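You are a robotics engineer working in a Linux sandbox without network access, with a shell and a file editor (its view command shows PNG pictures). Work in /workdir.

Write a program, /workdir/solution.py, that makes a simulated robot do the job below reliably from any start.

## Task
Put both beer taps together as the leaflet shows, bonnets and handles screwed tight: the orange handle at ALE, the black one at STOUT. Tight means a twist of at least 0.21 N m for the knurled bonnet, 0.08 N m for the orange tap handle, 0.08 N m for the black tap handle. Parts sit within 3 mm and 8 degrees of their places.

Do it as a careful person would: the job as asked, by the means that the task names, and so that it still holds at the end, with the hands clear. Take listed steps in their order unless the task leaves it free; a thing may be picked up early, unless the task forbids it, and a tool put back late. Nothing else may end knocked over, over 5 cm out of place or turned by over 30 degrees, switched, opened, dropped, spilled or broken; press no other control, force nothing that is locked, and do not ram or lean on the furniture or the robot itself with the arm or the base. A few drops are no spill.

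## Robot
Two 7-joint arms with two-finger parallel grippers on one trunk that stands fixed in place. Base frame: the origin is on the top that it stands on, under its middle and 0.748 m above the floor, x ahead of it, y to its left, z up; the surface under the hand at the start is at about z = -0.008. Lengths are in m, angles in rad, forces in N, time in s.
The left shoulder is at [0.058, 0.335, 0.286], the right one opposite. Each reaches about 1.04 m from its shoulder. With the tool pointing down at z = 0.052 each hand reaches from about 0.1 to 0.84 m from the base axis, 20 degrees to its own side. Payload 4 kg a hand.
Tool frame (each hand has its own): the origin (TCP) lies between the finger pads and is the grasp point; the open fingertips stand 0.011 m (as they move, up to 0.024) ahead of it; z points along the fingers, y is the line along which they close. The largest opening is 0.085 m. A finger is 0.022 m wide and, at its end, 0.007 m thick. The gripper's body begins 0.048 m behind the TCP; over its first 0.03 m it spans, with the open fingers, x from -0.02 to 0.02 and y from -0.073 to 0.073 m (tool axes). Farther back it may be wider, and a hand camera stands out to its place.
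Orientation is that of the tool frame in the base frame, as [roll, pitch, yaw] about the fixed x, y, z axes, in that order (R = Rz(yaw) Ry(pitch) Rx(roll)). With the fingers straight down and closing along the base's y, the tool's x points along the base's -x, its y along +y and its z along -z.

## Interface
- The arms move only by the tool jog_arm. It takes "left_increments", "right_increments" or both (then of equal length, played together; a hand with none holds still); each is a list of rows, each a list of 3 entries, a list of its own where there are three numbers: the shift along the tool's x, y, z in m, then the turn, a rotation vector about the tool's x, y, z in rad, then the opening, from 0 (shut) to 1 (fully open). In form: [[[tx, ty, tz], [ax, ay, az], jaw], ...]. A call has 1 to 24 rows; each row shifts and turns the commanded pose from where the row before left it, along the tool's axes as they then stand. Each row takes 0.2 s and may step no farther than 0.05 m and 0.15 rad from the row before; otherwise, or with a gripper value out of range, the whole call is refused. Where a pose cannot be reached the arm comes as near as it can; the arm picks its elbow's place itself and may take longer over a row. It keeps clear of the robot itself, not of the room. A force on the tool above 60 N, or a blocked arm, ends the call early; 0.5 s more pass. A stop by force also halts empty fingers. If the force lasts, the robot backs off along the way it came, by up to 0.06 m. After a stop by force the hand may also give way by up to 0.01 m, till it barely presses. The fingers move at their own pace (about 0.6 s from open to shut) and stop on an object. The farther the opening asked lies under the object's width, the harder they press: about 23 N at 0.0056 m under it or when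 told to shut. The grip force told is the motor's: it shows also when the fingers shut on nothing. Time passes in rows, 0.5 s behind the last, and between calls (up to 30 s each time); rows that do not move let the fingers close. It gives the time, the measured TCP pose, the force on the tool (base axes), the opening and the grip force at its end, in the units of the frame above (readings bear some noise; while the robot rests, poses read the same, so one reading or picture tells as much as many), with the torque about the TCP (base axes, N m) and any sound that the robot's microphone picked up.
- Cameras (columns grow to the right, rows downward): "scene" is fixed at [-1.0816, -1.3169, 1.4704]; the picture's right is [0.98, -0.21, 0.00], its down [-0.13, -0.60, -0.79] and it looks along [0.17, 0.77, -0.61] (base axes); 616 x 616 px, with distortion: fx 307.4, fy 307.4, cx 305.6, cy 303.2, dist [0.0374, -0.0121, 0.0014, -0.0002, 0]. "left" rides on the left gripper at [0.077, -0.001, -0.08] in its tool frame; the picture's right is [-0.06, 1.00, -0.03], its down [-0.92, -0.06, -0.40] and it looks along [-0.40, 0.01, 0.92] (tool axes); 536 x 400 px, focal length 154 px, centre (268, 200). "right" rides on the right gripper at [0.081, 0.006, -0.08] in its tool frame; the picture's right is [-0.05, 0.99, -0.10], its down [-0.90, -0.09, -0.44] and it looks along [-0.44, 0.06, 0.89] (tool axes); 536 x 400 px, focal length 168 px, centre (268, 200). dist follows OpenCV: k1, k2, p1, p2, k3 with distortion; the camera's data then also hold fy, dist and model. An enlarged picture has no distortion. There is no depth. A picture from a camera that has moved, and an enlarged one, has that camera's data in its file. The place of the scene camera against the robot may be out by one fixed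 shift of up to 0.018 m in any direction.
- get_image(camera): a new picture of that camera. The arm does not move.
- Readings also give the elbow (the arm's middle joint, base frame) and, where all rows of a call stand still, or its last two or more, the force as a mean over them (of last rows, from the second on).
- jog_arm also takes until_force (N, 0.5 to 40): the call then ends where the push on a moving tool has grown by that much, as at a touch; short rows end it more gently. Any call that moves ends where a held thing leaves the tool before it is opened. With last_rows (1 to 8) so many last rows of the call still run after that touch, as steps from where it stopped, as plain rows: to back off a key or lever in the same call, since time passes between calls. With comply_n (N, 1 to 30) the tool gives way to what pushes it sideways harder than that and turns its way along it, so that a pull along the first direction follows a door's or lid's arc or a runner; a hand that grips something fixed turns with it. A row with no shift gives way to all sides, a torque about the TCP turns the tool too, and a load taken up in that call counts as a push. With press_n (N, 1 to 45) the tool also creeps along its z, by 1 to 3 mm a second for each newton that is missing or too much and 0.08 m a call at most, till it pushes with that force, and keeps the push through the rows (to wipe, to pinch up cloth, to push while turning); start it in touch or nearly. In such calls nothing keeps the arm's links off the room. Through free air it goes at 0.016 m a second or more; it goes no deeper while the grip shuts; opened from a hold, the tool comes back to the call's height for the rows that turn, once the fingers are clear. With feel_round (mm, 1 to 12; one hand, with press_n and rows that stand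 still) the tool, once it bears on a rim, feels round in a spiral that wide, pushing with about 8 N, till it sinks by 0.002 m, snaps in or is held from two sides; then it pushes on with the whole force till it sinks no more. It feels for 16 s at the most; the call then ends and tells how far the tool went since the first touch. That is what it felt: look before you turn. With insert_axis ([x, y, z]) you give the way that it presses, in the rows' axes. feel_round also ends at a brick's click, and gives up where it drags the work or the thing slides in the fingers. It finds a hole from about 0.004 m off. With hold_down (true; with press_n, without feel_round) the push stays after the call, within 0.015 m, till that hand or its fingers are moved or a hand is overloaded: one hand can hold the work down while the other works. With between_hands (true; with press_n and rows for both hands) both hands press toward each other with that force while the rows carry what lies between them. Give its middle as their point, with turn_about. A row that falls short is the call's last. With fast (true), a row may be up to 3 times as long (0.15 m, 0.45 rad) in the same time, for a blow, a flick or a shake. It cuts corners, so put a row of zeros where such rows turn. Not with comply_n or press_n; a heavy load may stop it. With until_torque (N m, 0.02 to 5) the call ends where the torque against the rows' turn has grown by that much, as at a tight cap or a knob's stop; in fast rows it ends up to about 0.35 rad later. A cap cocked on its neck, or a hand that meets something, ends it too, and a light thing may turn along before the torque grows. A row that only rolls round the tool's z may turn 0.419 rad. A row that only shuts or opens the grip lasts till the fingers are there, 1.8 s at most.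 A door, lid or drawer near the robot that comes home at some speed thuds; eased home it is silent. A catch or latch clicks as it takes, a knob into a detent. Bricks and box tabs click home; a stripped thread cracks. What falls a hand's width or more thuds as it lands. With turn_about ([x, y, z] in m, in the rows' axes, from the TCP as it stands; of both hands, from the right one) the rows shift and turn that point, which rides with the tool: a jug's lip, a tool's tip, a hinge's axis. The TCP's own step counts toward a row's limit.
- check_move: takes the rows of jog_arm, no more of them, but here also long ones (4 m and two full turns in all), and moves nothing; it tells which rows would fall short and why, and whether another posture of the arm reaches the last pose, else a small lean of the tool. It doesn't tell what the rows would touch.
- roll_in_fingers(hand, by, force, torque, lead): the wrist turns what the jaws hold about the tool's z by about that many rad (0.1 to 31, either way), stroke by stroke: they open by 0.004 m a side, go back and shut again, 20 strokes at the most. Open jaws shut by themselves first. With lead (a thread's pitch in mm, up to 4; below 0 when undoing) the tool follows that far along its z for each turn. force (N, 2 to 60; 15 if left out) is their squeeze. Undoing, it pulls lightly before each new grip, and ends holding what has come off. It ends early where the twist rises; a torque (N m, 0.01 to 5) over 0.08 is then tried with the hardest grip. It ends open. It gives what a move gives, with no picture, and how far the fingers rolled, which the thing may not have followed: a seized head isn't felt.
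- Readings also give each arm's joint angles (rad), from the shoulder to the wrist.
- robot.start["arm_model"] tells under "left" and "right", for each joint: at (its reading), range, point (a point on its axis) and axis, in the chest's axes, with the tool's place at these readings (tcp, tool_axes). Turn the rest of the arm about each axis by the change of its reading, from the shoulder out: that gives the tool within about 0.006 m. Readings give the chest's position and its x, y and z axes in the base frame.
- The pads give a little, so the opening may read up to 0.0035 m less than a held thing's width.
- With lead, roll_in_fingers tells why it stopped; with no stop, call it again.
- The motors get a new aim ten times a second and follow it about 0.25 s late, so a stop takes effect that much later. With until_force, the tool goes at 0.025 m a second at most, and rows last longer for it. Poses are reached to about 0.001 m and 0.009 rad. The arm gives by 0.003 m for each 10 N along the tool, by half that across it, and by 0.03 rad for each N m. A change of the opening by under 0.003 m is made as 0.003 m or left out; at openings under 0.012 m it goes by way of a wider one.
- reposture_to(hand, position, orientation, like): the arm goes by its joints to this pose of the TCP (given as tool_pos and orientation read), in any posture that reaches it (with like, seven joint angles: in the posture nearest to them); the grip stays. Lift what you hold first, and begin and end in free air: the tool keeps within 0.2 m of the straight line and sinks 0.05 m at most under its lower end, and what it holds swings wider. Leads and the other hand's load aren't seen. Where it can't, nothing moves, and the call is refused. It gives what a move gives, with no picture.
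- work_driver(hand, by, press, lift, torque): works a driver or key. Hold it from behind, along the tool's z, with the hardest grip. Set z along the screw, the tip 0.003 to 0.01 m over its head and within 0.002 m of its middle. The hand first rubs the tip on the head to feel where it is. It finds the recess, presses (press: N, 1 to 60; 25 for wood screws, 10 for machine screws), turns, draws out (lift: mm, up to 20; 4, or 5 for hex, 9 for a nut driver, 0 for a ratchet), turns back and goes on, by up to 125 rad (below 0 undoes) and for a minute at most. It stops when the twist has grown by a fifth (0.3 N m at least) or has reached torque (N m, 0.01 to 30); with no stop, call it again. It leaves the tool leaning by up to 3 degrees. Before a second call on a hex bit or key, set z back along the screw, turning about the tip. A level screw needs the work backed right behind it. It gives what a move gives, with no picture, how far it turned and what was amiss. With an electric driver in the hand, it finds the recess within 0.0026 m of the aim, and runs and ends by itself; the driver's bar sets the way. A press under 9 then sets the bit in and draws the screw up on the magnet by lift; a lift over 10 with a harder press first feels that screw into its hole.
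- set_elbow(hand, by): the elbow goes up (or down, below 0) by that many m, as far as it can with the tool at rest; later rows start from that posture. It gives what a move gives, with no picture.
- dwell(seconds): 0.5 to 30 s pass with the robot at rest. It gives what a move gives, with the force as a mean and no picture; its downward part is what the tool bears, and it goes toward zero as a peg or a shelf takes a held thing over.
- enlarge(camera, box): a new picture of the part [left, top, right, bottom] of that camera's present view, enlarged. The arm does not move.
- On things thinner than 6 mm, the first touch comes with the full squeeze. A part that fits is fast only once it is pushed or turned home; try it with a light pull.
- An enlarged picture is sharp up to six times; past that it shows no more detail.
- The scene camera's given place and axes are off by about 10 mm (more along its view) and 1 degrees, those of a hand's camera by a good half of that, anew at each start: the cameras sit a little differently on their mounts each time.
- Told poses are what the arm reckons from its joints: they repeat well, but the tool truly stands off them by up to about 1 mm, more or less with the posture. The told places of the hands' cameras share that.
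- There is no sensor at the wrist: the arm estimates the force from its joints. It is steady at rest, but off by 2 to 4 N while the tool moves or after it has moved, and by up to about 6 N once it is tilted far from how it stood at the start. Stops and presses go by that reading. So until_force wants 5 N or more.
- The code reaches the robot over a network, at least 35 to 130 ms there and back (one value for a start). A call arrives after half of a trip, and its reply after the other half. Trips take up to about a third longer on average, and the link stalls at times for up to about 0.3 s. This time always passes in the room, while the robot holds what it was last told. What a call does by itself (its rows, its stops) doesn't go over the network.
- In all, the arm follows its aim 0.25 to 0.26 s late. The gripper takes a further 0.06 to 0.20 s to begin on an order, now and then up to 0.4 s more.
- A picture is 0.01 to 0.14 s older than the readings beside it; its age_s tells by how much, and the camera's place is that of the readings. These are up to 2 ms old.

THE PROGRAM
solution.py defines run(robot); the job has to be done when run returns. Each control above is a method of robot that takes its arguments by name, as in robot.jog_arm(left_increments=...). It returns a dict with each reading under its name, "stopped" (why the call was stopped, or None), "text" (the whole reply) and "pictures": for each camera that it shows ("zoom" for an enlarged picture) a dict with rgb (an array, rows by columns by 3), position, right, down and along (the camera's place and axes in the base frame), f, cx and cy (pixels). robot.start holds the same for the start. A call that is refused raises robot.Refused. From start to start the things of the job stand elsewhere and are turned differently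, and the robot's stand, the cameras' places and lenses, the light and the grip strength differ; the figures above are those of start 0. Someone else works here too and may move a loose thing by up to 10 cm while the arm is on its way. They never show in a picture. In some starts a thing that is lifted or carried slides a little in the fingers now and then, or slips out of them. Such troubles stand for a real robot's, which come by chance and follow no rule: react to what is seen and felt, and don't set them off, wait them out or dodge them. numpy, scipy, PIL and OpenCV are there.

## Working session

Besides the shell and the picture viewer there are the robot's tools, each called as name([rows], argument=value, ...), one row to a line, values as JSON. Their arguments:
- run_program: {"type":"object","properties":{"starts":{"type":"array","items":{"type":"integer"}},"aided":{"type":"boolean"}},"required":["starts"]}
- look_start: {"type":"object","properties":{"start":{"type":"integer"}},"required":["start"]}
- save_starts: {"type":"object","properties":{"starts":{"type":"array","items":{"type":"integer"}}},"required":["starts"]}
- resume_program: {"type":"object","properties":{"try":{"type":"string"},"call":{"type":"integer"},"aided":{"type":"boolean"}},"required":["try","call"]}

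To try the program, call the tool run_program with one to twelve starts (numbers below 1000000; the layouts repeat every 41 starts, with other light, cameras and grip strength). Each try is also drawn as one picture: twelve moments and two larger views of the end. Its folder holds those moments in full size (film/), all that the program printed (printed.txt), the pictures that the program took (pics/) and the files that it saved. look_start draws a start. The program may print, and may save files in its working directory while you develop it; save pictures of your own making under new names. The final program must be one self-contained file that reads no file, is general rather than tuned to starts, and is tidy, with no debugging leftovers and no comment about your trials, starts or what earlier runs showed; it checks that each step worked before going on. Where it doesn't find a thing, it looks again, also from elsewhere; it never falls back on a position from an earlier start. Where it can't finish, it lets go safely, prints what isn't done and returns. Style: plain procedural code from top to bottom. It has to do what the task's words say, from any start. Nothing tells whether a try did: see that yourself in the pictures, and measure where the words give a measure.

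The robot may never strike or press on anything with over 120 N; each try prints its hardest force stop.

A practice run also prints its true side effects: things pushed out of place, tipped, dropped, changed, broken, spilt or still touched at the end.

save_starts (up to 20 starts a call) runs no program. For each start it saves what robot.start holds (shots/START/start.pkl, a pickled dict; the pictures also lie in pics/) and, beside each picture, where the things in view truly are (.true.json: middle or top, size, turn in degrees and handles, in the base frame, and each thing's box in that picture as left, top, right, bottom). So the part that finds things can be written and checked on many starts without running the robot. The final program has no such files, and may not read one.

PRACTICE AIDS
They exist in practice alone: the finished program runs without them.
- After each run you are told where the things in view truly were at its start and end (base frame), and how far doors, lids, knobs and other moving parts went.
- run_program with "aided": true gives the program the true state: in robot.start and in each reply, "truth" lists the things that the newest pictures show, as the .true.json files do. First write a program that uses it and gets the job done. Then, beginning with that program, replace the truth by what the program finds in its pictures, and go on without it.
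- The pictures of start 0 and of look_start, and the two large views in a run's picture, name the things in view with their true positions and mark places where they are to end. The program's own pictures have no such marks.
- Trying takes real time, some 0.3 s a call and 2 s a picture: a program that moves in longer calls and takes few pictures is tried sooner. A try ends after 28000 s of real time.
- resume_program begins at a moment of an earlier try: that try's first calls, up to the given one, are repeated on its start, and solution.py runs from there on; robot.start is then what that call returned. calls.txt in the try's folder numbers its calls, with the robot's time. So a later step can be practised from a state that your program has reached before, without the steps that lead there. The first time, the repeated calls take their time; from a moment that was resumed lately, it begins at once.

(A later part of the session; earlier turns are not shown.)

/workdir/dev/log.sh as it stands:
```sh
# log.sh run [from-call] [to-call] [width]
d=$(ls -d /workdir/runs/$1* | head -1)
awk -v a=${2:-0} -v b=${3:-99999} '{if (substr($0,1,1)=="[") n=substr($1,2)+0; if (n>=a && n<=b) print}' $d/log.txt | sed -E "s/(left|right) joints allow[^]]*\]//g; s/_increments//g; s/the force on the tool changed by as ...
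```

```bash
cd /workdir && cat src/i_fit.py; cat dev/full.py dev/drop.py dev/one.py dev/_max.py dev/build.sh dev/sum.sh
```

```text
# ---------------------------------------------------------------- fitting parts on a tap

# The twist, in N m, that counts as tight, and the threads' pitch in mm.
TIGHT = {"bonnet": 0.21, "orange handle": 0.08, "black handle": 0.08}
PITCH = 1.5
SEATED = 2.8 * MM


def end_of(part, way):
    return part.pose[0] + way * HALF_HEIGHT[part.kind] * part.size * part.pose[1][:, 2]


def rise(tap, part):
    """How far a part stands over its place on a tap."""
    return part.pose[0][2] - tap.pose[0][2] - HOME[part.kind] * tap.size


def line_up(job, arm, tap, aside):
    """Holds a part's lower end just over the neck or stem, by a picture that shows both."""
    def over(target, height):
        mouth = end_of(target, 1) if target.kind == "lever" else target.pose[0]
        middle = mouth + (height + HALF_HEIGHT[arm.load.kind] * job.size) * Z
        return compose((middle, heading), invert(arm.load.pose))

    target, heading = tap.parts.get("lever", tap), heading_over(job, arm, tap, arm.load)
    if heading is None or not travel(job, arm, over(target, 0.035), [over(target, 0)]):
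        return False
    view = snap_at(job, arm, carried(job, arm), 0.03)
    if not still_holds(job, arm) or not see_load(job, arm, view):
        return False
    found = fit(target, [view], 0.002, [0.002, 0.002, 0, 0.004, 0.004, 0, 0],
                scenery(job, target) + solids_of(carried(job, arm)))
    if found.score < 0.35 or length(found.pose[0] - target.pose[0]) > 3 * MM:
        found = target
    goal = over(found, 0.003)
    settle(job, arm, shifted(goal, goal[1] @ aside * [1, 1, 0]), end_of(arm.load, -1))
    return still_holds(job, arm)


def twist(job, arm, angles, **options):
    """Turns a hand clockwise about its load's upright axis, through these angles, as far as it has room."""
    middle, (place, axes) = compose(arm.aim, arm.load.pose)[0], arm.aim
    poses = [(middle + one @ (place - middle), one @ axes) for one in turn(-np.array(angles)[:, None] * Z)]
    room = clearance(arm.hand, scenery(job), *stacked(poses), finger_gap(job, arm))
    jog(job, arm, poses[:np.cumprod(room > 0).sum()], **options)


def find_slot(job, arm, tap):
    """Turns a lever to and fro under a light push. True once its tang has dropped into the slot."""
    way = -np.copysign(0.4, wrist_roll(job, arm))
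    for by in (-0.4 * way, 0.8 * way, -1.2 * way) + (way,) * 9:
        if not still_holds(job, arm) or rise(tap, carried(job, arm)) > 0.016:
            return False
        if rise(tap, carried(job, arm)) < 5 * MM:
            return True
        twist(job, arm, np.linspace(0, by, 12), press_n=5, insert_axis=(-Z @ arm.aim[1]).tolist())
    return False


def lower(job, arm, tap):
    """Lowers a lined-up part into the neck or over the stem. Lifts it again if it won't go."""
    def sink():
        depth = rise(tap, carried(job, arm)) + 1.5 * MM
        move(job, arm, shifted(arm.aim, -depth * Z), 0.002, until_force=6)

    start = tool_pose(job, arm)[0][2]
    sink()
    if still_holds(job, arm) and start - tool_pose(job, arm)[0][2] > 7 * MM:
        if arm.load.kind != "lever" or rise(tap, carried(job, arm)) < SEATED:
            return True
        if find_slot(job, arm, tap):
            sink()
            return True
    move(job, arm, shifted(arm.aim, (start + 0.02 - arm.aim[0][2]) * Z), 0.006)
    return False


def put_on(job, arm, tap):
    """Puts a part on a tap, trying a little aside if it catches, and lets go. False if it didn't go on."""
    for x, y in ((0, 0), (0, 0), (1, 0), (-1, 0), (0, 1), (0, -1), (2, 0), (-2, 0)):
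        if not still_holds(job, arm) or not line_up(job, arm, tap, np.array([x, y, 0]) * MM):
            return False
        if lower(job, arm, tap):
            if arm.load.kind in TIGHT and angle(arm.aim[1][:, 2], -Z) < 0.1 and rise(tap, carried(job, arm)) < 0.009:
                start_thread(job, arm)
            let_go(job, arm)
            return True
    return False


def start_thread(job, arm):
    """One long turn of the wrist under a light push."""
    angles = np.arange(0, min(2.7 - wrist_roll(job, arm), 5.2), 0.22)
    if len(angles) > 1:
        twist(job, arm, angles, press_n=4, until_torque=0.25)


def see_on_tap(job, arm, tap, kind):
    """The part as it sits on a tap, home or higher up; None if it isn't there."""
    home = Record(kind=kind, size=job.size, pose=shifted(tap.pose, HOME[kind] * job.size * Z))
    standing_in = placed(home, shifted(home.pose, 0.006 * Z))
    job.things.append(standing_in)
    views = close_views(job, arm, standing_in, 0.7, 0.025)
    forget(job, standing_in)
    fits = []
    for lift in np.arange(0, 0.036, 0.005):
        fits.append(fit(placed(home, shifted(home.pose, lift * Z)), views, 0.003,
                        [0.002, 0.002, 0.004, 0.05, 0.05, 0, 0], scenery(job)))
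    found = best_of(fits)
    return found if found.score > LEAST_SCORE[kind] and rise(tap, found) > -3.5 * MM else None


def grip_on_tap(job, arm, part):
    """Takes a part that sits on a tap from straight above, with the wrist wound back."""
    at, width, depth, _ = np.array(HOLDS[part.kind][0]) * job.size
    place = part.pose[0] + at * part.pose[1][:, 2] + (fingertip(width) - depth) * Z
    return any(grasp(job, arm, part, Record(pose=(place, rolled(arm.hand, place, -Z, roll)), width=width,
                                            gap=width + 0.012, way=Z)) for roll in (-2.6, -1.6, 0.0))


def roll_part(job, arm, by, torque):
    job.reading = job.robot.roll_in_fingers(hand=arm.hand, by=by, force=20, torque=torque,
                                            lead=float(np.copysign(PITCH, by)))
    arm.aim, arm.gap = tool_pose(job, arm), finger_gap(job, arm)
    return job.reading["stopped"]


def tighten(job, arm):
    """Turns a part against its seat in short pulls. Gives the twist that it has borne twice.

    The twist is read at rest, as the drop in the wrist's moment when the fingers open.
    """
    def roll(*angles):
        jog(job, arm, [(arm.aim[0], arm.aim[1] @ turn(by * Z)) for by in angles])
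        return job.reading[arm.hand + "_moment"][2]

    need, borne = TIGHT[arm.load.kind], [0]
    roll(*np.arange(0, min(0.5 - wrist_roll(job, arm), 0) - 0.1, -0.3))
    for pulls in range(22):
        arm.gap = 0
        held = roll(0, min(0.05 + need / 4 + 0.01 * pulls, 0.105))
        arm.gap = arm.load.width + 0.007
        borne = sorted(borne + [held - roll(0)])
        if borne[-2] > need + (0.04 if pulls < 12 else 0) or (pulls > 6 and borne[-1] < 0.6 * need):
            break
    return borne[-2]


def screw_home(job, arm, tap, part):
    """Screws a part down till it is tight, and sees that it is home; a cocked one is undone first."""
    kind, cocked = part.kind, False
    for attempt in range(4):
        job.things.append(part)
        gripped = grip_on_tap(job, arm, part)
        forget(job, part)
        borne = 0
        if gripped and cocked:
            roll_part(job, arm, -9, 0.4)
        elif gripped:
            start_thread(job, arm)
            if any(roll_part(job, arm, 10, TIGHT[kind] + 0.05) for _ in range(3)) or attempt:
                borne = tighten(job, arm)
        if gripped:
            let_go(job, arm)
        part = see_on_tap(job, arm, tap, kind)
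        if not part:
            return None
        part.borne, home = borne, rise(tap, part) < SEATED
        if home and borne > TIGHT[kind] * (0.7 if attempt else 1):
            return part
        cocked = borne > 0.7 * TIGHT[kind] and not home and attempt < 2
    job.things.append(part)
    tap.jammed = True
    return None


def install(job, tap, kind):
    """Fetches a part and fits it on a tap, again if need be, till it is seen to be home."""
    for attempt in range(12):
        arm = fetch(job, tap, kind, attempt)
        if not arm:
            continue
        went_on = put_on(job, arm, tap)
        place, part = arm.aim[0], None
        if went_on or not still_holds(job, arm):
            part = see_on_tap(job, arm, tap, kind)
        if part and kind in TIGHT and rise(tap, part) < 0.01:
            part = screw_home(job, arm, tap, part)
        if tap.jammed:
            return False
        if still_holds(job, arm):
            tidy_up(job, arm)
        elif not part:
            look_near(job, arm, place)
        else:
            job.things.append(part)
            if rise(tap, part) < SEATED and angle(part.pose[1][:, 2], Z) < np.radians(7):
                tap.parts[kind] = part
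                return True
    return False


def brief(x):
    if isinstance(x, Record):
        if hasattr(x, 'arms'): return ''
        if hasattr(x, 'hand'): return x.hand
        if hasattr(x, 'parts'): return x.name
        if hasattr(x, 'kind'): return '<' + show(x) + '>'
        if hasattr(x, 'way'): return '<grip p %s z %s gap %.0f cost %.2f>' % ((x.pose[0] * 1000).round(0), x.pose[1][:, 2].round(2), x.gap * 1000, getattr(x, 'cost', 0))
        if hasattr(x, 'grip'): return '%s %s %s' % (x.arm.hand, brief(x.part), brief(x.grip))
        return ''
    if isinstance(x, list): return '[%d]' % len(x)
    return str(x).replace('\n', '')
def traced(name, after=None, args=True):
    f = globals()[name]
    def g(*a, **k):
        r = f(*a, **k)
        log('>', name, ' '.join(brief(x) for x in a) if args else '', '->', brief(r), after(r, *a) if after else '')
        return r
    globals()[name] = g
_fit = fit
def fit(*a, **k):
    r = _fit(*a, **k)
    who = sys._getframe(1).f_code.co_name
    if who in ('grasp', 'line_up', 'see_load'):
        ax = a[1][0].tool[1]
        log('   fit', who, r.kind, 'moved', ((r.pose[0] - a[0].pose[0]) @ ax * 1000).round(1), 'turn', np.degrees(np.cross(a[0].pose[1][:, 2], r.pose[1][:, 2]) @ ax).round(1), 'score %.2f seen %.2f' % (r.score, r.seen))
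    return r
def the_map(job): return ''.join('\n      ' + show(t) for t in job.things)
traced('plan_pick', args=False); traced('inspect'); traced('grasp', args=False); traced('pick', args=False); traced('hand_over'); traced('lay_down'); traced('tidy_up'); traced('set_aside'); traced('drag_out')
traced('put_on');traced('fit_load', lambda r, p, v: 'moved %s turn %.0f' % (((r.pose[0] - p.pose[0]) @ v.tool[1] * 1000).round(1), np.degrees(angle(r.pose[1][:, 2], p.pose[1][:, 2]))) + (' SLID' if length(r.pose[0] - p.pose[0]) > 0.002 or r.score < 0.45 else ''), args=False); traced('find_slot', lambda r, job, arm, tap: arm.load and '%.1f' % (1000 * rise(tap, carried(job, arm))))
traced('line_up', lambda r, job, arm, tap, aside: arm.load and (brief(arm.load), 'rise %.1f' % (1000 * rise(tap, carried(job, arm)))))
traced('see_on_tap', lambda r, job, arm, tap, kind: r and 'rise %.1f off %s' % (1000 * rise(tap, r), ((r.pose[0] - tap.pose[0])[:2] * 1000).round(1)))
traced('tighten', lambda *a: _borne()); traced('roll_part', lambda r, job, *a: job.reading.get('fingers rolled')); traced('calibrate_camera', lambda r, *a: r and r.misfit, args=False); traced('find_parts', lambda r, job, st: the_map(job))
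_travel = travel
def travel(job, arm, goal, onward=()):
    r = _travel(job, arm, goal, onward)
    if not r: log('> NO TRAVEL', sys._getframe(1).f_code.co_name, arm.hand, arm.aim[0], goal[0], goal[1][:, 2])
    return r
_jog = jog
BORNE = []
def jog(job, arm, poses, **k):
    m, f = job.reading[arm.hand + '_moment'][2], job.reading[arm.hand + '_gripper_force']
    r = _jog(job, arm, poses, **k)
    if sys._getframe(1).f_code.co_name == 'roll' and arm.gap and f > 5: BORNE.append(round(m - job.reading[arm.hand + '_moment'][2], 2)); SPY.grip = f
    if r and 'as was asked' not in r: log('> STOP', sys._getframe(1).f_code.co_name, sys._getframe(2).f_code.co_name, r)
    return r
def _borne(*a):
    o = '%s grip %.0f' % (BORNE, getattr(SPY, 'grip', 0)); BORNE.clear(); return o
_install = install
def install(job, tap, kind):
    if kind in tap.parts: return True
    checkpoint(job, 'INSTALL %s %s' % (tap.name, kind))
    return _install(job, tap, kind)
_fetch = fetch
def fetch(job, tap, kind, attempt):
    if attempt > globals().get('MAX_ATTEMPT', 9): raise RuntimeError('too many attempts')
    return _fetch(job, tap, kind, attempt)
def test(job):
    if job.taps or learn_bench(job): assemble(job)
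    stand_clear(job); report(job)
DROPPED = set(); RNG = None
_jog2 = jog
def jog(job, arm, poses, **k):
    global RNG
    if RNG is None: RNG = np.random.default_rng(int(1e6 * abs(job.arms['left'].lens.told[0][0])))
    if sys._getframe(1).f_code.co_name == 'travel' and arm.load:
        key = sum(len(t.parts) for t in job.taps)
        if key not in DROPPED:
            DROPPED.add(key)
            if RNG.random() < 0.5:
                _jog2(job, arm, poses[:RNG.integers(1, len(poses) - 1)])
                arm.gap = arm.load.width + 0.006; _jog2(job, arm, [arm.aim] * 2)
                arm.gap = 0; _jog2(job, arm, [arm.aim] * 2)
                log('> DROP', arm.load.kind, arm.aim[0])
                return 'dropped'
    return _jog2(job, arm, poses, **k)
_install1 = install
def install(job, tap, kind):
    return True if kind in tap.parts else _install1(job, tap, kind) and False
MAX_ATTEMPT = 5
#!/bin/sh
# sh dev/build.sh [dev files...] -> solution.py
cd /workdir
cat src/*.py "$@" > solution.py
python3 -c "import ast;ast.parse(open('/workdir/solution.py').read())" && wc -l solution.py
# sum.sh RUN : anomalies of all starts of a run
for d in /workdir/runs/$1*; do b=$(basename $d); echo "== $b $(tail -1 $d/log.txt)"
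sh /workdir/dev/log.sh $b 0 99999 ${2:-170} | grep -E "INSTALL|SLID|DROP|False|NO TRAVEL|STOP|Error|REFUSED|tighten|see_on_tap.*None|plan_pick -> None|lay_down|drag_out|set_aside|sound|heard|thud|crack|line_up.*[12]\.\]? .*->" | grep -v "pick -> False\|NO TRAVEL line_up\|put_on.*False\|raise Runtime" | uniq | awk '/INSTALL/{h=$5" "$6; next} /tighten/{sub(/.*-> [-0-9.e]*/,""); gsub(/0\./,"."); gsub(/, /," "); t=t $0; next} {if (h) print "  #" h; h=""; print} END{print t}'
done
```

```bash
cd /workdir && sh dev/log.sh 030 0 9999 200 | grep -v "^ *\(board\|collar\|bonnet\|washer\|orange\|black\)" | cut -c1-200 | head -80; sed -n 1,20p runs/030_start46/calls.txt | cut -c1-200
```

```text
[176 0] CHECKPOINT 176 INSTALL STOUT lever
[176 0] > plan_pick -> None 
[178 252] . {left: 9} p [0.3298, 0.2214, 0.3896] F [0.3, 0.1, 1.6] M [-0.11, -0.03, -0.06] gap 0.0201 0.1 el1 | 
[179 254] . reposture_to {hand: left, position: [0.31, 0.33, 0.7], like: [-0.0, -0.402, -0.0, 1.075, 0.0, 1.683, 0.0], orientation: [3.142, -0.785, 0.0]} p [0.3096, 0.3302, 0.7003] F [1.7, 4.5, 1.3] M
[180 257] . reposture_to {hand: right, position: [0.33, -0.22, 0.39], like: [0.387, -0.054, 0.0, 1.645, -0.0, 1.55, -0.0], orientation: [3.142, 0.0, 0.387]} p [0.3296, -0.2196, 0.3897] F [0.4, -1.4, 0
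[182 260] . {right: 12} p [0.2852, -0.1382, 0.1041] F [0.5, -0.5, -1.3] M [0.08, 0.07, 0.17] gap 0.0 25.7 el2 | 
[185 262] . {right: 7} p [0.1876, -0.0846, 0.1035] F [0.9, -1.2, -0.9] M [0.08, 0.01, -0.02] gap 0.0 25.6 el3 | 
[186 262] > inspect right <lever p [265.1 -77. -2.9] z [-0.998 0.001 -0.07 ] score 0.42 seen 4.4> -> True 
[186 262] > plan_pick -> None 
[188 270] . {right: 22} p [0.2587, -0.0775, 0.0793] F [-0.9, -0.3, -1.3] M [0.12, -0.16, 0.15] gap 0.0 26.2 el13 | 
[189 272] . {right: 8, until_force: 8} p [0.2593, -0.0773, 0.0294] F [0.0, 0.2, 0.4] M [-0.12, 0.02, 0.05] gap 0.0 25.9 el12 | 
[190 275] . {right: 11, until_force: 6} p [0.2593, -0.0763, 0.0239] F [-0.6, 0.1, 1.4] M [-0.05, -0.13, 0.2] gap 0.0 25.3 el11 | stopped in row 11 (right hand): TOUCH
[191 277] . {right: 8, until_force: 20} p [0.2337, -0.0915, 0.0237] F [2.1, -0.4, -0.3] M [0.07, 0.26, 0.08] gap 0.0 26.1 el10 | 
[192 279] . {right: 5} p [0.2334, -0.0912, 0.0484] F [0.8, -0.9, 0.7] M [0.05, 0.12, 0.03] gap 0.0 26.0 el11 | 
[193 281] . set_elbow {hand: right, by: 0.1} p [0.2335, -0.091, 0.0483] F [-0.2, -0.8, 0.8] M [0.12, -0.12, 0.17] gap 0.0 25.5 el5 | 
[195 284] . {right: 11} p [0.1771, -0.1431, 0.2184] F [0.3, -0.4, -0.3] M [0.11, 0.1, -0.02] gap 0.0 26.0 el1 | 
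[201 287] . {right: 11} p [0.3933, -0.1769, 0.2186] F [0.2, -1.0, 0.1] M [0.11, 0.12, 0.08] gap 0.0 25.8 el2 | 
[207 293] . {right: 24} p [0.3319, -0.2069, 0.1976] F [0.7, 0.2, 0.2] M [-0.16, 0.24, 0.13] gap 0.0 25.8 el0 | 
[208 296] . {right: 15} p [0.3008, -0.2227, 0.1855] F [0.4, -1.3, 0.2] M [0.22, -0.13, 0.17] gap 0.0 25.3 el0 | 
[212 296] > find_parts [3] -> None 
 lever p [265.1 -77. -2.9] z [-0.998 0.001 -0.07 ] score 0.42 seen 4.4
 lever p [305.5 108. 87. ] z [-0.003 0.001 1. ] score 0.69 seen 1.0
[212 296] > drag_out <lever p [265.1 -77. -2.9] z [-0.998 0.001 -0.07 ] score 0.42 seen 4.4> 0 -> True 
[212 296] > plan_pick -> None 
[212 296] > plan_pick -> None 
[214 308] . {right: 9} p [0.343, -0.0688, 0.1049] F [-0.8, -0.1, -0.3] M [-0.12, -0.28, 0.02] gap 0.0 25.8 el3 | 
[217 310] . {right: 9} p [0.202, 0.05, 0.1049] F [-0.2, -1.2, -0.1] M [0.08, -0.19, 0.11] gap 0.0 25.8 el2 | 
[218 310] > inspect right <lever p [264.4 -77.9 -4.5] z [-0.994 0.055 -0.097] score 0.42 seen 4.4> -> True 
[218 310] > plan_pick -> None 
[220 319] . {right: 24} p [0.2324, -0.0212, 0.1024] F [0.0, -1.2, 0.7] M [0.05, 0.13, 0.16] gap 0.0 25.3 el9 | 
[221 323] . {right: 21} p [0.257, -0.0781, 0.0782] F [-0.7, 0.0, -0.4] M [-0.16, -0.27, 0.14] gap 0.0 25.5 el21 | 
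[222 326] . {right: 8, until_force: 8} p [0.2575, -0.0782, 0.0286] F [-0.3, 0.1, 0.0] M [0.01, -0.03, 0.01] gap 0.0 25.5 el20 | 
[223 328] . {right: 11, until_force: 6} p [0.2577, -0.0779, 0.0238] F [0.5, -0.7, 0.3] M [0.03, 0.06, -0.09] gap 0.0 25.8 el20 | stopped in row 9 (right hand): TOUCH
[224 331] . {right: 8, until_force: 20} p [0.2314, -0.0927, 0.0238] F [0.9, 0.1, -0.9] M [0.03, 0.17, -0.04] gap 0.0 25.6 el19 | 
[225 332] . {right: 5} p [0.2313, -0.093, 0.0489] F [1.6, -0.1, -1.3] M [-0.07, 0.08, -0.03] gap 0.0 25.4 el20 | 
[226 335] . set_elbow {hand: right, by: 0.1} p [0.2313, -0.0928, 0.0487] F [1.8, 0.6, 0.5] M [-0.11, 0.22, -0.03] gap 0.0 26.2 el5 | 
[228 338] . {right: 14} p [0.2215, -0.05, 0.2181] F [0.6, 0.4, -1.0] M [-0.07, 0.09, -0.1] gap 0.0 25.9 el3 | 
[234 341] . {right: 10} p [0.3445, -0.2454, 0.2176] F [0.1, -0.3, -1.4] M [-0.02, -0.08, -0.09] gap 0.0 26.0 el1 | 
[240 344] . {right: 10} p [0.1733, -0.2304, 0.2176] F [1.2, -0.2, -0.4] M [0.1, 0.24, 0.2] gap 0.0 25.6 el2 | 
[244 344] > find_parts [3] -> None 
 lever p [264.4 -77.9 -4.5] z [-0.994 0.055 -0.097] score 0.42 seen 4.4
 lever p [305.5 108. 87. ] z [-0.003 0.001 1. ] score 0.69 seen 1.0
[244 344] > drag_out <lever p [264.4 -77.9 -4.5] z [-0.994 0.055 -0.097] score 0.42 seen 4.4> 1 -> True 
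[244 344] > plan_pick -> None 
[244 344] > plan_pick -> None 
[246 356] . {right: 8} p [0.2322, -0.1495, 0.1031] F [0.0, -1.0, 0.5] M [-0.08, -0.18, -0.04] gap 0.0 25.8 el3 | 
[249 358] . {right: 8} p [0.3574, -0.1212, 0.1036] F [0.5, 1.4, 0.5] M [-0.52, -0.03, 0.07] gap 0.0 26.2 el2 | 
[250 358] > inspect right <lever p [264.2 -79.3 -4.9] z [-0.997 0.022 -0.073] score 0.42 seen 4.4> -> True 
[250 358] > plan_pick -> None 
[252 365] . {right: 16} p [0.3293, -0.2204, 0.39] F [0.8, 0.6, 0.1] M [-0.16, 0.07, 0.22] gap 0.0 25.7 el1 | 
[253 367] . reposture_to {hand: right, position: [0.31, -0.33, 0.7], like: [0.0, -0.402, 0.0, 1.075, -0.0, 1.683, -0.0], orientation: [3.142, -0.785, 0.0]} p [0.3102, -0.3306, 0.7] F [2.1, -1.5, 1.5] 
[254 370] . reposture_to {hand: left, position: [0.33, 0.22, 0.39], like: [0.387, -0.054, -0.0, 1.645, 0.0, 1.55, 0.0], orientation: [3.142, 0.0, -0.387]} p [0.3293, 0.2199, 0.3896] F [1.8, 1.2, 0.6] 
[256 375] . {left: 24} p [0.26, -0.0792, 0.1008] F [1.1, 0.4, -0.3] M [-0.16, 0.07, -0.17] gap 0.0 26.0 el9 | 
[257 377] . {left: 3} p [0.2601, -0.0793, 0.0784] F [-0.6, 0.8, 0.9] M [-0.05, -0.18, -0.09] gap 0.0 25.4 el9 | 
[258 379] . {left: 8, until_force: 8} p [0.2603, -0.0789, 0.0283] F [1.3, -1.0, 0.4] M [0.19, 0.13, -0.14] gap 0.0 26.1 el9 | 
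[259 381] . {left: 11, until_force: 6} p [0.2605, -0.0801, 0.0267] F [1.6, 0.5, 1.8] M [-0.04, 0.06, -0.09] gap 0.0 26.2 el9 | stopped in row 7 (left hand): TOUCH
[260 385] . {left: 14, until_force: 20} p [0.2002, -0.08, 0.0264] F [1.7, 1.8, -0.1] M [-0.26, 0.14, -0.13] gap 0.0 25.9 el9 | 
[261 386] . {left: 5} p [0.2007, -0.0796, 0.0515] F [1.4, 1.6, -0.2] M [-0.2, 0.09, -0.11] gap 0.0 25.7 el9 | 
[262 387] . set_elbow {hand: left, by: 0.1} p [0.2006, -0.0795, 0.0512] F [1.0, 0.3, 0.2] M [-0.15, -0.01, -0.08] gap 0.0 26.2 el6 | 
[264 390] . {left: 9} p [0.173, -0.1147, 0.2336] F [3.1, 1.1, 0.0] M [0.0, 0.39, -0.09] gap 0.0 25.8 el4 | 
[270 393] . {left: 10} p [0.3629, -0.0668, 0.234] F [-1.1, 0.6, -0.3] M [-0.13, -0.3, -0.12] gap 0.0 25.8 el2 | 
[276 396] . {left: 10} p [0.287, 0.0841, 0.2337] F [0.7, -0.4, -2.1] M [0.05, -0.05, 0.03] gap 0.0 25.3 el2 | 
[280 396] > find_parts [3] -> None 
 lever p [264.2 -79.3 -4.9] z [-0.997 0.022 -0.073] score 0.42 seen 4.4
 lever p [305.5 108. 87. ] z [-0.003 0.001 1. ] score 0.69 seen 1.0
[280 396] > drag_out <lever p [264.2 -79.3 -4.9] z [-0.997 0.022 -0.073] score 0.42 seen 4.4> 2 -> True 
[280 396] > plan_pick -> None 
[280 396] > plan_pick -> None 
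[282 409] . {left: 24} p [0.3276, 0.221, 0.3897] F [1.2, -1.4, -0.5] M [0.16, -0.01, -0.23] gap 0.0 26.2 el0 | 
[283 410] . {left: 1} p [0.3276, 0.221, 0.3895] F [1.1, -1.5, -0.6] M [0.17, -0.01, -0.23] gap 0.0 25.8 el0 | 
[284 412] . reposture_to {hand: left, position: [0.31, 0.33, 0.7], like: [-0.0, -0.402, -0.0, 1.075, 0.0, 1.683, 0.0], orientation: [3.142, -0.785, 0.0]} p [0.31, 0.3302, 0.7002] F [1.3, 4.0, 0.3] M [
[285 414] . reposture_to {hand: right, position: [0.33, -0.22, 0.39], like: [0.387, -0.054, 0.0, 1.645, -0.0, 1.55, -0.0], orientation: [3.142, 0.0, 0.387]} p [0.3296, -0.2198, 0.3896] F [-0.6, -0.2, 
[287 417] . {right: 12} p [0.2844, -0.1398, 0.1033] F [-0.5, 0.8, 0.1] M [-0.09, -0.23, 0.08] gap 0.0 26.2 el2 | 
[290 419] . {right: 7} p [0.1873, -0.0869, 0.1039] F [-0.8, -0.3, -0.1] M [-0.11, -0.21, -0.03] gap 0.0 25.8 el3 | 
[291 419] > inspect right <lever p [263.8 -79.8 -4.9] z [-0.996 0.031 -0.081] score 0.42 seen 4.4> -> True 
[291 419] > plan_pick -> None 
[293 427] . {right: 24} p [0.2336, -0.0831, 0.1008] F [-0.6, -0.7, -1.4] M [-0.08, -0.17, 0.05] gap 0.0 26.1 el3 | 
[294 430] . {right: 11} p [0.2514, -0.082, 0.0791] F [-1.2, -0.3, -0.3] M [0.11, -0.15, 0.11] gap 0.0 25.3 el7 | 
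[295 433] . {right: 8, until_force: 8} p [0.2513, -0.0818, 0.0301] F [-0.8, -0.1, 0.1] M [-0.04, -0.2, 0.03] gap 0.0 26.0 el7 | 
[296 436] . {right: 11, until_force: 6} p [0.2516, -0.0806, 0.0242] F [0.1, 0.0, 0.0] M [-0.01, -0.06, 0.01] gap 0.0 25.5 el6 | stopped in row 11 (right hand): TOUCH
1 1.4 s jog_arm
2 2.4 s jog_arm
3 2.5 s check_move
4 7.8 s jog_arm
5 9.0 s jog_arm
6 11.2 s reposture_to
7 13.0 s set_elbow
8 13.1 s check_move
9 18.4 s jog_arm
10 21.0 s jog_arm
11 22.6 s reposture_to
12 22.7 s check_move
13 28.1 s jog_arm
14 29.3 s jog_arm
15 29.3 s get_image
16 29.4 s enlarge
17 29.5 s enlarge
18 29.6 s enlarge
19 29.6 s enlarge
20 32.2 s check_move
```

View /workdir/runs/030_start46/film.png

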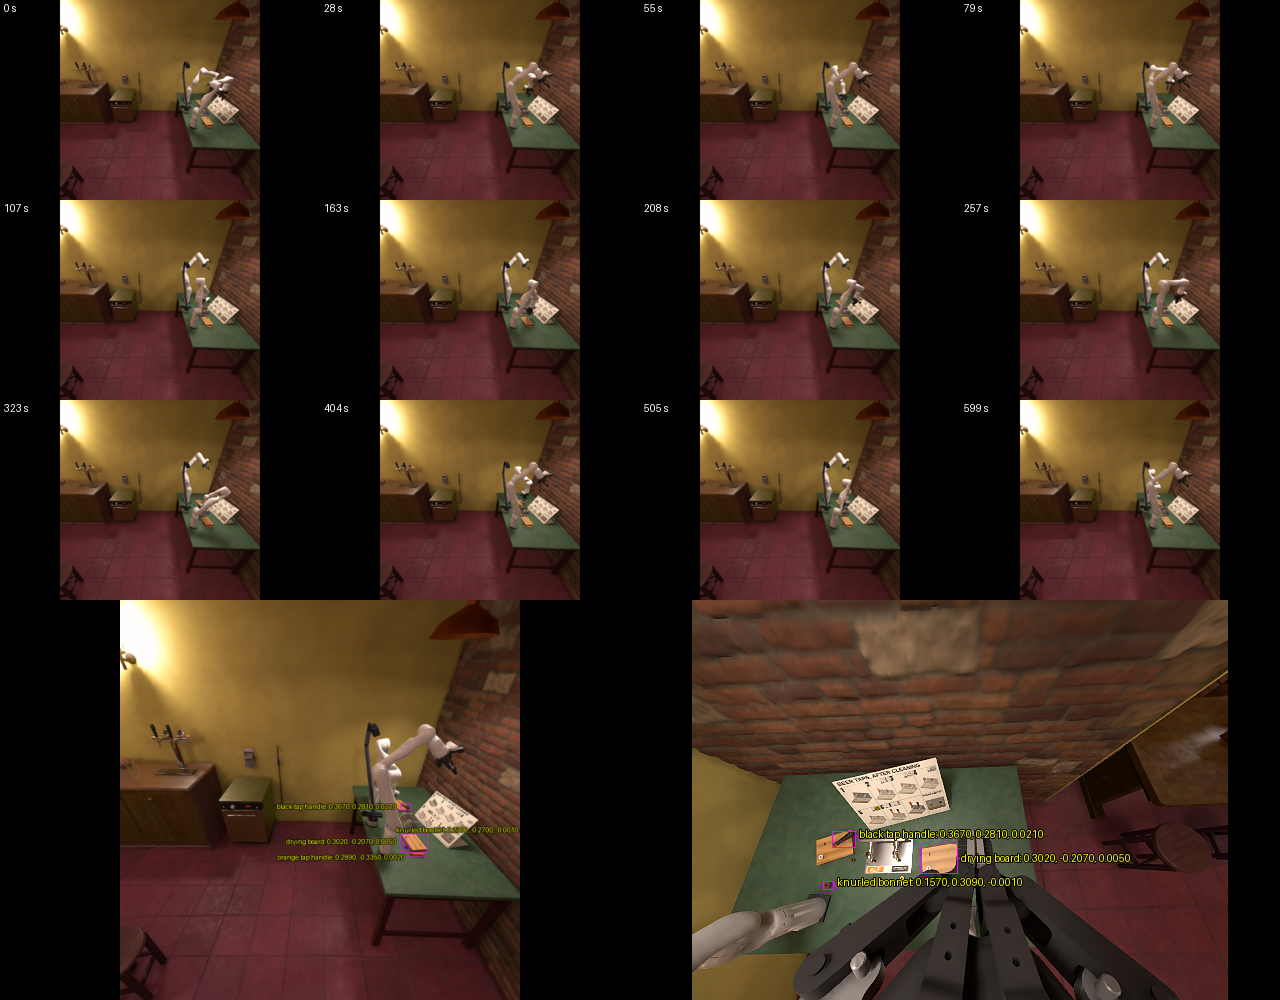

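```bash
cd /workdir && sh dev/log.sh 030 353 9999 220 | grep -v "^ *\(board\|collar\|bonnet\|washer\|orange\|black\)" | cut -c1-220 | head -60; ls runs/030_start46/pics | tr '\n' ' '
```

```text
[353 502] > inspect right <lever p [262.1 -79.7 -4.6] z [-0.999 0.022 -0.038] score 0.42 seen 4.4> -> True 
[353 502] > plan_pick -> None 
[355 509] . {right: 16} p [0.3296, -0.2204, 0.3893] F [0.2, 0.4, 0.9] M [-0.09, 0.14, 0.01] gap 0.0 25.9 el1 | 
[356 511] . reposture_to {hand: right, position: [0.31, -0.33, 0.7], like: [0.0, -0.402, 0.0, 1.075, -0.0, 1.683, -0.0], orientation: [3.142, -0.785, 0.0]} p [0.3099, -0.3303, 0.7007] F [1.9, 0.1, 2.7] M [0.21, 0.55, -0.
[357 514] . reposture_to {hand: left, position: [0.33, 0.22, 0.39], like: [0.387, -0.054, -0.0, 1.645, 0.0, 1.55, 0.0], orientation: [3.142, 0.0, -0.387]} p [0.3301, 0.2202, 0.3893] F [-0.8, -0.1, 0.5] M [0.04, -0.23, -0
[359 519] . {left: 24} p [0.2543, -0.0801, 0.1013] F [0.6, 2.1, 0.4] M [-0.25, 0.01, -0.11] gap 0.0 25.3 el9 | 
[360 520] . {left: 3} p [0.2546, -0.0798, 0.0791] F [1.0, -0.7, -0.2] M [0.09, 0.05, -0.16] gap 0.0 26.0 el9 | 
[361 523] . {left: 8, until_force: 8} p [0.2549, -0.0802, 0.0294] F [-0.1, 0.7, 2.3] M [-0.11, -0.11, -0.11] gap 0.0 25.6 el9 | 
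[362 526] . {left: 11, until_force: 6} p [0.2552, -0.0812, 0.0239] F [-1.4, 1.5, 6.9] M [-0.11, -0.27, -0.04] gap 0.0 25.1 el9 | 
[363 529] . {left: 14, until_force: 20} p [0.1973, -0.0814, 0.0236] F [2.1, 1.4, 7.1] M [-0.13, -0.09, -0.22] gap 0.0 21.7 el8 | 
[364 531] . {left: 5} p [0.195, -0.0807, 0.0457] F [-0.1, 1.1, 0.3] M [-0.14, -0.13, -0.1] gap 0.0 26.0 el8 | 
[365 532] . set_elbow {hand: left, by: 0.1} p [0.195, -0.0808, 0.0455] F [1.6, 0.3, 0.4] M [-0.01, 0.13, -0.14] gap 0.0 25.6 el6 | 
[367 534] . {left: 9} p [0.1713, -0.1142, 0.2339] F [0.0, 2.8, 0.5] M [-0.47, -0.15, -0.17] gap 0.0 25.4 el4 | 
[373 538] . {left: 10} p [0.3612, -0.0673, 0.2338] F [-1.2, 0.0, 0.1] M [0.02, -0.31, -0.21] gap 0.0 26.0 el2 | 
[379 540] . {left: 10} p [0.2859, 0.0845, 0.2337] F [0.7, 1.6, 1.6] M [-0.17, -0.11, -0.16] gap 0.0 25.2 el2 | 
[383 540] > find_parts [3] -> None 
 lever p [305.5 108. 87. ] z [-0.003 0.001 1. ] score 0.69 seen 1.0
 lever p [202.5 -79.7 -4. ] z [-0.996 0.027 -0.089] score 0.53 seen 6.4
[383 540] > drag_out <lever p [262.1 -79.7 -4.6] z [-0.999 0.022 -0.038] score 0.42 seen 4.4> 5 -> True 
[383 540] > plan_pick -> left <lever p [202.5 -79.7 -4. ] z [-0.996 0.027 -0.089] score 0.53 seen 6.4> <grip p [193. -79. 17.] z [ 0.09 -0. -1. ] gap 22 cost 1.41> 
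[385 556] . {left: 8} p [0.2862, 0.0332, 0.1193] F [1.5, 0.4, -0.8] M [0.01, 0.11, -0.15] gap 0.0 25.8 el3 | 
[388 558] . {left: 8} p [0.3275, -0.1196, 0.1198] F [0.6, 0.7, 0.2] M [-0.1, -0.02, -0.04] gap 0.0 26.1 el3 | 
[389 558] > inspect left <lever p [202.4 -79.5 -4.7] z [-0.998 0.02 -0.057] score 0.53 seen 6.4> -> True 
[389 558] > plan_pick -> left <lever p [202.4 -79.5 -4.7] z [-0.998 0.02 -0.057] score 0.53 seen 6.4> <grip p [194. -79. 16.] z [ 0.06 -0. -1. ] gap 22 cost 1.34> 
[391 566] . {left: 24} p [0.1998, -0.081, 0.1011] F [1.9, 1.5, 1.0] M [-0.24, 0.15, -0.15] gap 0.0219 0.1 el8 | 
[392 567] . {left: 4} p [0.1941, -0.0788, 0.0716] F [1.0, 1.8, 2.7] M [-0.35, 0.04, -0.12] gap 0.0219 0.1 el9 | 
[393 567] fit grasp lever moved [ 0.4 -0. 0. ] turn [ 0. -0.1 -0.2] score 0.40 seen 1.00
[394 570] . {left: 8, until_force: 8} p [0.1947, -0.0802, 0.0159] F [0.2, -0.3, 1.5] M [0.03, -0.08, -0.08] gap 0.0219 0.1 el9 | 
[395 571] . {left: 2} p [0.1945, -0.0792, 0.017] F [1.2, 0.2, 0.6] M [-0.1, 0.06, -0.1] gap 0.0219 0.2 el9 | 
[396 572] . {left: 2} p [0.1945, -0.0791, 0.0169] F [1.2, 0.2, 0.6] M [-0.09, 0.08, -0.1] gap 0.0219 0.1 el9 | 
[397 573] . {left: 2} p [0.1943, -0.0791, 0.0158] F [2.2, 0.9, 0.8] M [-0.18, 0.23, -0.09] gap 0.0219 0.0 el9 | 
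[398 574] . {left: 2} p [0.1933, -0.0792, 0.0159] F [1.2, 1.3, 0.4] M [-0.17, 0.11, -0.09] gap 0.008 31.5 el9 | 
[398 574] > grasp -> True 
[399 577] . {left: 9} p [0.1937, -0.0797, 0.071] F [-0.6, 1.1, 0.2] M [-0.2, -0.24, -0.22] gap 0.008 32.3 el9 | 
[400 577] > fit_load -> <lever p [203.1 -79.7 50.2] z [-0.999 0.029 -0.046] score 0.31 seen 0.7> moved [-0.1 -0.2 0.2] turn 1 SLID
[400 577] > pick -> False 
[401 578] . set_elbow {hand: left, by: 0.1} p [0.1938, -0.0795, 0.0715] F [0.8, 0.2, -0.7] M [-0.08, 0.02, -0.17] gap 0.008 31.6 el8 | 
[403 581] . {left: 10} p [0.1266, -0.1656, 0.0518] F [0.8, 0.4, 0.7] M [-0.06, -0.08, -0.12] gap 0.008 31.5 el4 | 
[404 585] . {left: 15, until_force: 6} p [0.1275, -0.1661, 0.0164] F [0.9, 0.2, 0.4] M [0.08, -0.11, -0.14] gap 0.008 31.7 el4 | stopped in row 15 (left hand): TOUCH
[405 586] . {left: 2} p [0.1275, -0.1661, 0.0163] F [0.9, 0.1, 0.3] M [0.08, -0.1, -0.14] gap 0.0201 0.0 el4 | 
[406 588] . {left: 6} p [0.1272, -0.1669, 0.0771] F [1.5, 0.2, 1.4] M [-0.01, 0.13, -0.11] gap 0.0201 0.2 el4 | 
[406 588] > lay_down left -> None 
[408 590] . {left: 8} p [0.173, -0.1729, 0.2341] F [0.8, 1.7, 0.2] M [-0.29, 0.07, -0.16] gap 0.0201 0.1 el3 | 
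[414 593] . {left: 12} p [-0.0035, -0.1434, 0.2335] F [-1.0, 2.2, 1.5] M [-0.35, -0.22, -0.16] gap 0.0201 0.1 el1 | 
[420 599] . {left: 22} p [0.0583, -0.0904, 0.2335] F [1.1, -0.6, -0.5] M [0.1, 0.06, -0.16] gap 0.0201 0.1 el6 | 
[424 599] > find_parts [3] -> None 
 lever p [305.5 108. 87. ] z [-0.003 0.001 1. ] score 0.69 seen 1.0
 lever p [ 133. -170.8 -5.5] z [-0.825 0.562 -0.051] score 0.61 seen 6.3
[424 599] > tidy_up left -> None 
[424 599] Traceback (most recent call last):
 File "solution.py", line 1914, in run
 test(job)
 ~~~~^^^^^
 File "solution.py", line 1978, in test
 if job.taps or learn_bench(job): assemble(job)
 ~~~~~~~~^^^^^
 File "solution.py", line 1820, in assemble
 if not install(job, tap, tap.handle if step == "handle" else step):
 ~~~~~~~^^^^^^^^^^^^^^^^^^^^^^^^^^^^^^^^^^^^^^^^^^^^^^^^^^^^
 File "solution.py", line 1982, in install
203_zoom.json 203_zoom.png 211_zoom.json 211_zoom.png 214_zoom.json 214_zoom.png 225_zoom.json 225_zoom.png 226_zoom.json 226_zoom.png 227_zoom.json 227_zoom.png 228_zoom.json 228_zoom.png 232_zoom.json 232_zoom.png 233_zoom.json 233_zoom.png 234_zoom.json 234_zoom.png 235_zoom.json 235_zoom.png 239_zoom.json 239_zoom.png 240_zoom.json 240_zoom.png 241_zoom.json 241_zoom.png 242_zoom.json 242_zoom.png 246_zoom.json 246_zoom.png 249_zoom.json 249_zoom.png 261_zoom.json 261_zoom.png 262_zoom.json 262_zoom.png 263_zoom.json 263_zoom.png 264_zoom.json 264_zoom.png 268_zoom.json 268_zoom.png 269_zoom.json 269_zoom.png 270_zoom.json 270_zoom.png 271_zoom.json 271_zoom.png 274_zoom.json 274_zoom.png 275_zoom.json 275_zoom.png 276_zoom.json 276_zoom.png 277_zoom.json 277_zoom.png 280_zoom.json 280_zoom.png 283_zoom.json 283_zoom.png 300_zoom.json 300_zoom.png 301_zoom.json 301_zoom.png 302_zoom.json 302_zoom.png 303_zoom.json 303_zoom.png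 306_zoom.json 306_zoom.png 307_zoom.json 307_zoom.png 308_zoom.json 308_zoom.png 309_zoom.json 309_zoom.png 312_zoom.json 312_zoom.png 313_zoom.json 313_zoom.png 314_zoom.json 314_zoom.png 315_zoom.json 315_zoom.png 324_zoom.json 324_zoom.png 327_zoom.json 327_zoom.png 339_zoom.json 339_zoom.png 340_zoom.json 340_zoom.png 341_zoom.json 341_zoom.png 342_zoom.json 342_zoom.png 345_zoom.json 345_zoom.png 346_zoom.json 346_zoom.png 347_zoom.json 347_zoom.png 348_zoom.json 348_zoom.png 352_zoom.json 352_zoom.png 353_zoom.json 353_zoom.png 354_zoom.json 354_zoom.png 355_zoom.json 355_zoom.png 358_zoom.json 358_zoom.png 361_zoom.json 361_zoom.png 371_zoom.json 371_zoom.png 372_zoom.json 372_zoom.png 373_zoom.json 373_zoom.png 374_zoom.json 374_zoom.png 377_zoom.json 377_zoom.png 378_zoom.json 378_zoom.png 379_zoom.json 379_zoom.png 380_zoom.json 380_zoom.png 383_zoom.json 383_zoom.png 384_zoom.json 384_zoom.png 385_zoom.json 385_zoom.png 386_zoom.json 386_zoom.png 389_zoom.json 389_zoom.png 392_zoom.json 392_zoom.png 409_zoom.json 409_zoom.png 410_zoom.json 410_zoom.png 411_zoom.json 411_zoom.png 412_zoom.json 412_zoom.png 415_zoom.json 415_zoom.png 416_zoom.json 416_zoom.png 417_zoom.json 417_zoom.png 418_zoom.json 418_zoom.png 421_zoom.json 421_zoom.png 422_zoom.json 422_zoom.png 423_zoom.json 423_zoom.png 424_zoom.json 424_zoom.png 427_zoom.json 427_zoom.png 430_zoom.json 430_zoom.png 435_zoom.json 435_zoom.png 442_zoom.json 442_zoom.png 451_zoom.json 451_zoom.png 452_zoom.json 452_zoom.png 453_zoom.json 453_zoom.png 454_zoom.json 454_zoom.png 457_zoom.json 457_zoom.png 458_zoom.json 458_zoom.png 459_zoom.json 459_zoom.png 460_zoom.json 460_zoom.png 464_zoom.json 464_zoom.png 465_zoom.json 465_zoom.png 466_zoom.json 466_zoom.png 467_zoom.json 467_zoom.png 
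```

```bash
cd /workdir/dev && cat pics.py && python3 pics.py 030_start46 2 1 389 393 400 && cat off.py | head -120
```

```text
# pics.py run cols scale [calls... | a-b]
from off import *
V=Views(sys.argv[1]);cols,sc=int(sys.argv[2]),float(sys.argv[3]);C=[]
for a in sys.argv[4:] or ['0-99999']:
    lo,hi=(a.split('-')*2)[:2];C+=[c for c in V.calls if int(lo)<=c<=int(hi)]
ims=[]
for c in C:
    im=cv2.imread(V.files[V.calls.index(c)])[::-1,::-1]
    im=cv2.resize((255*(im/255.)**0.7).astype(np.uint8),(int(536*sc),int(400*sc)),interpolation=cv2.INTER_AREA)
    cv2.putText(im,str(c),(3,12),0,0.45,(0,255,255),1);ims.append(im)
mosaic(ims,cols)
import glob,pickle,time,sys,os,json
for f in sorted(glob.glob('/workdir/src/*.py')): exec(compile(open(f).read(),f,'exec'))
np.set_printoptions(precision=4,suppress=True,linewidth=170)
def load(run):
    d=pickle.load(open(f'{run}/data.pkl','rb'))
    files=[f for f in sorted(glob.glob(f'{run}/pics/*.png')) if '/000_' not in f]
    assert len(files)==len(d['pics'])
    lens={};views=[]
    for f,c in zip(files,d['pics']):
        c['rgb']=cv2.imread(f)[...,::-1].copy();h=c['hand']
        if h not in lens:
            t=compose(invert((c['p'],c['R'])),(c['position'],np.column_stack([c[k] for k in('right','down','along')])))
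            lens[h]=Record(told=t,pose=t)
        v=make_view(c,lens[h],[]);v.tag=c['tag'];v.hand=h;views.append(v)
    return d,lens,views
def draw(view,things,half=None,out=260,solids=[],dots=True):
    P=[]
    for t in things:
        e=edges_near(view,t,0.001,solids)
        if e: P.append(np.c_[e.pixels,pull(e,0.25*MM)[1]])
    if not P: return None
    P=np.vstack(P);c=(P[:,:2].min(0)+P[:,:2].max(0))/2
    half=half or np.ptp(P[:,:2],axis=0).max()*0.65+6
    k=out/2/half
    im=cv2.warpAffine(view.rgb[...,::-1],np.array([[k,0,out/2-k*c[0]],[0,k,out/2-k*c[1]]]),(out,out),flags=cv2.INTER_CUBIC)
    im=(255*(im/255.)**0.7).astype(np.uint8)
    if dots:
      for u,v,w in P:
        x,y=int(round(out/2+k*(u-c[0]))),int(round(out/2+k*(v-c[1])))
        if 0<=x<out-1 and 0<=y<out-1: im[y:y+2,x:x+2]=(255,255,0) if w>0.25 else (255,0,255)
    return im
def mosaic(ims,cols,name='v.png'):
    ims=[i for i in ims if i is not None]
    while len(ims)%cols: ims.append(0*ims[0])
    cv2.imwrite('/workdir/'+name,np.vstack([np.hstack(ims[i:i+cols]) for i in range(0,len(ims),cols)]))
def calib_all(d,lens,views):
    L,a=d['label'];out={}
    for h in HANDS:
        V=[v for v in views if v.hand==h and v.tag=='calib']
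        t=Record(kind='label',pose=(L,turn(Z*a)),size=MM)
        for it in range(2):
            S=[]
            for v in V:
                u=fit(t,[v],0.012 if it==0 else 0.003,[.01,.01,.01,0,0,.1,0])
                u=fit(u,[v],0.002,[.01,.01,.01,0.02,0.02,.1,0]);S.append((v,u))
            t=calibrate(lens[h],S)
        out[h]=t
    return out
def plane(v,o,ex,ey,x0,x1,y0,y1,res,grid=5):
    "picture of the plane o+x*ex+y*ey (mm), y up"
    xs=np.arange(x0,x1,res);ys=np.arange(y1,y0,-res)
    P=o+(xs[None,:,None]*ex+ys[:,None,None]*ey)*MM
    im=cv2.remap(v.rgb[...,::-1],project(v,P).astype(np.float32),None,cv2.INTER_CUBIC)
    im=(255*(im/255.)**0.6).astype(np.uint8)
    if grid:
      for x in range(int(np.ceil(x0/grid))*grid,int(x1),grid):
        for y in range(int(np.ceil(y0/grid))*grid,int(y1),grid):
            p=(int(round((x-x0)/res)),int(round((y1-y)/res)))
            cv2.circle(im,p,1,(255,255,0),-1)
            if x-grid<x0 and y%(2*grid)==0: cv2.putText(im,str(y),p,0,.35,(255,255,0))
            if y-grid<y0 and x%(2*grid)==0: cv2.putText(im,str(x),p,0,.35,(255,255,0))
    return im
def rundir(n):
    n=str(n)
    return glob.glob(f'/workdir/runs/{n}' if '_' in n else f'/workdir/runs/{int(n):03d}_*')[0]
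class Views:
    def __init__(s,n):
        s.d=rundir(n);s.V=pickle.load(open(s.d+'/views.pkl','rb'))
        s.files=sorted([f for f in glob.glob(s.d+'/pics/*.png') if '/000_' not in f],key=lambda f:int(os.path.basename(f).split('_')[0]))[-len(s.V):]
        s.calls=[v['call'] for v in s.V]
    def __len__(s): return len(s.V)
    def __getitem__(s,i):
        d=s.V[i];rgb=cv2.imread(s.files[i])[...,::-1].copy();eye=compose(d['tool'],d['lens'].told)
        v=make_view(dict(rgb=rgb,f=d['f'],cx=d['centre'][0]+.5,cy=d['centre'][1]+.5,position=eye[0],right=eye[1][:,0],down=eye[1][:,1],along=eye[1][:,2]),d['lens'],d['blockers'])
        v.call=d['call'];v.truth=d.get('truth');return v
    def at(s,c): return s[s.calls.index(c)]
def state(n,c=None):
    fs=glob.glob(rundir(n)+'/state*.pkl')
    f=max(fs,key=lambda f:int(f.split('state')[-1][:-4])) if c is None else rundir(n)+f'/state{c}.pkl'
    return pickle.load(open(f,'rb'))
def show(t):
    a = t.pose[1]
    return '%s p %s z %s yaw %.1f size %.3f score %.2f seen %.1f' % (t.kind, (t.pose[0] * 1000).round(1), a[:, 2].round(3), np.degrees(np.arctan2(a[1, 0], a[0, 0])), t.size * 1000, getattr(t, 'score', 0), getattr(t, 'seen', 0))
def truth(s):
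    T={}
    for f in glob.glob(f'/workdir/shots/{s}/pics/*.true.json'):
        j=json.load(open(f));j=j if isinstance(j,list) else j.get('things',j)
        for t in j: T[(t['name'],tuple(t['centre']))]=t
    return list(T.values())
RUNS=[os.path.basename(d) for d in sorted(glob.glob('/workdir/runs/02[23]_*'),key=lambda d:int(d.split('start')[-1]))]
def dataset(run):
    V=Views(run);job=state(run)
    T={}
    for v in V.V:
        for t in v['truth'] or []: T[t['name'],tuple(t['centre'])]=t
    return V,job,list(T.values())
def recal(V,job):
    out=[]
    for k,arm in enumerate(job.arms.values()):
        lens=[d['lens'] for d in V.V if np.allclose(d['lens'].told[0],arm.lens.told[0])][0]
        mine=[d['call'] for d in V.V if d['lens'] is lens and job.stations[0][-1]<d['call']<job.stations[1+3*k][0]]
        views=[V.at(c) for c in mine];lens.pose=lens.told;seen=job.labels[0]
        for reach in (0.014, 0.014, 0.004):
            rough = [fit(seen, [view], reach, [0.01, 0.01, 0.01, 0, 0, 0.1, 0]) for view in views]
            S = [(view, fit(guess, [view], 0.002, [0.01, 0.01, 0.01, 0.02, 0.02, 0.1, 0])) for view, guess in zip(views, rough)]
            S = [(view, found) for view, found in S if found.score > 0.72]
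            seen = calibrate(lens, S)
        seen.n=len(S);out.append(seen)
    return out
def crop(v,p,r,out=160,text=''):
    c=project(v,np.array(p));h=r*v.f/length(eye_of(v)[0]-p);k=out/2/h
    if not in_picture(v,c): return None
    im=cv2.warpAffine(v.rgb[...,::-1],np.array([[k,0,out/2-k*c[0]],[0,k,out/2-k*c[1]]]),(out,out),flags=cv2.INTER_CUBIC)
    im=(255*(im/255.)**0.7).astype(np.uint8);im[out//2-1:out//2+1,out//2-1:out//2+1]=(255,0,255)
    cv2.putText(im,text or str(v.call),(3,12),0,.45,(0,255,255));return im
def first_survey(r):
    c=min(int(f.split('state')[-1][:-4]) for f in glob.glob(rundir(r)+'/state*.pkl'));job=state(r,c);V=Views(r)
    st=[];idx=[i for i,d in enumerate(V.V) if d['call']<=c]
    for i in idx:
        if st and V.calls[i]==V.calls[st[-1][-1]]+1: st[-1].append(i)
```

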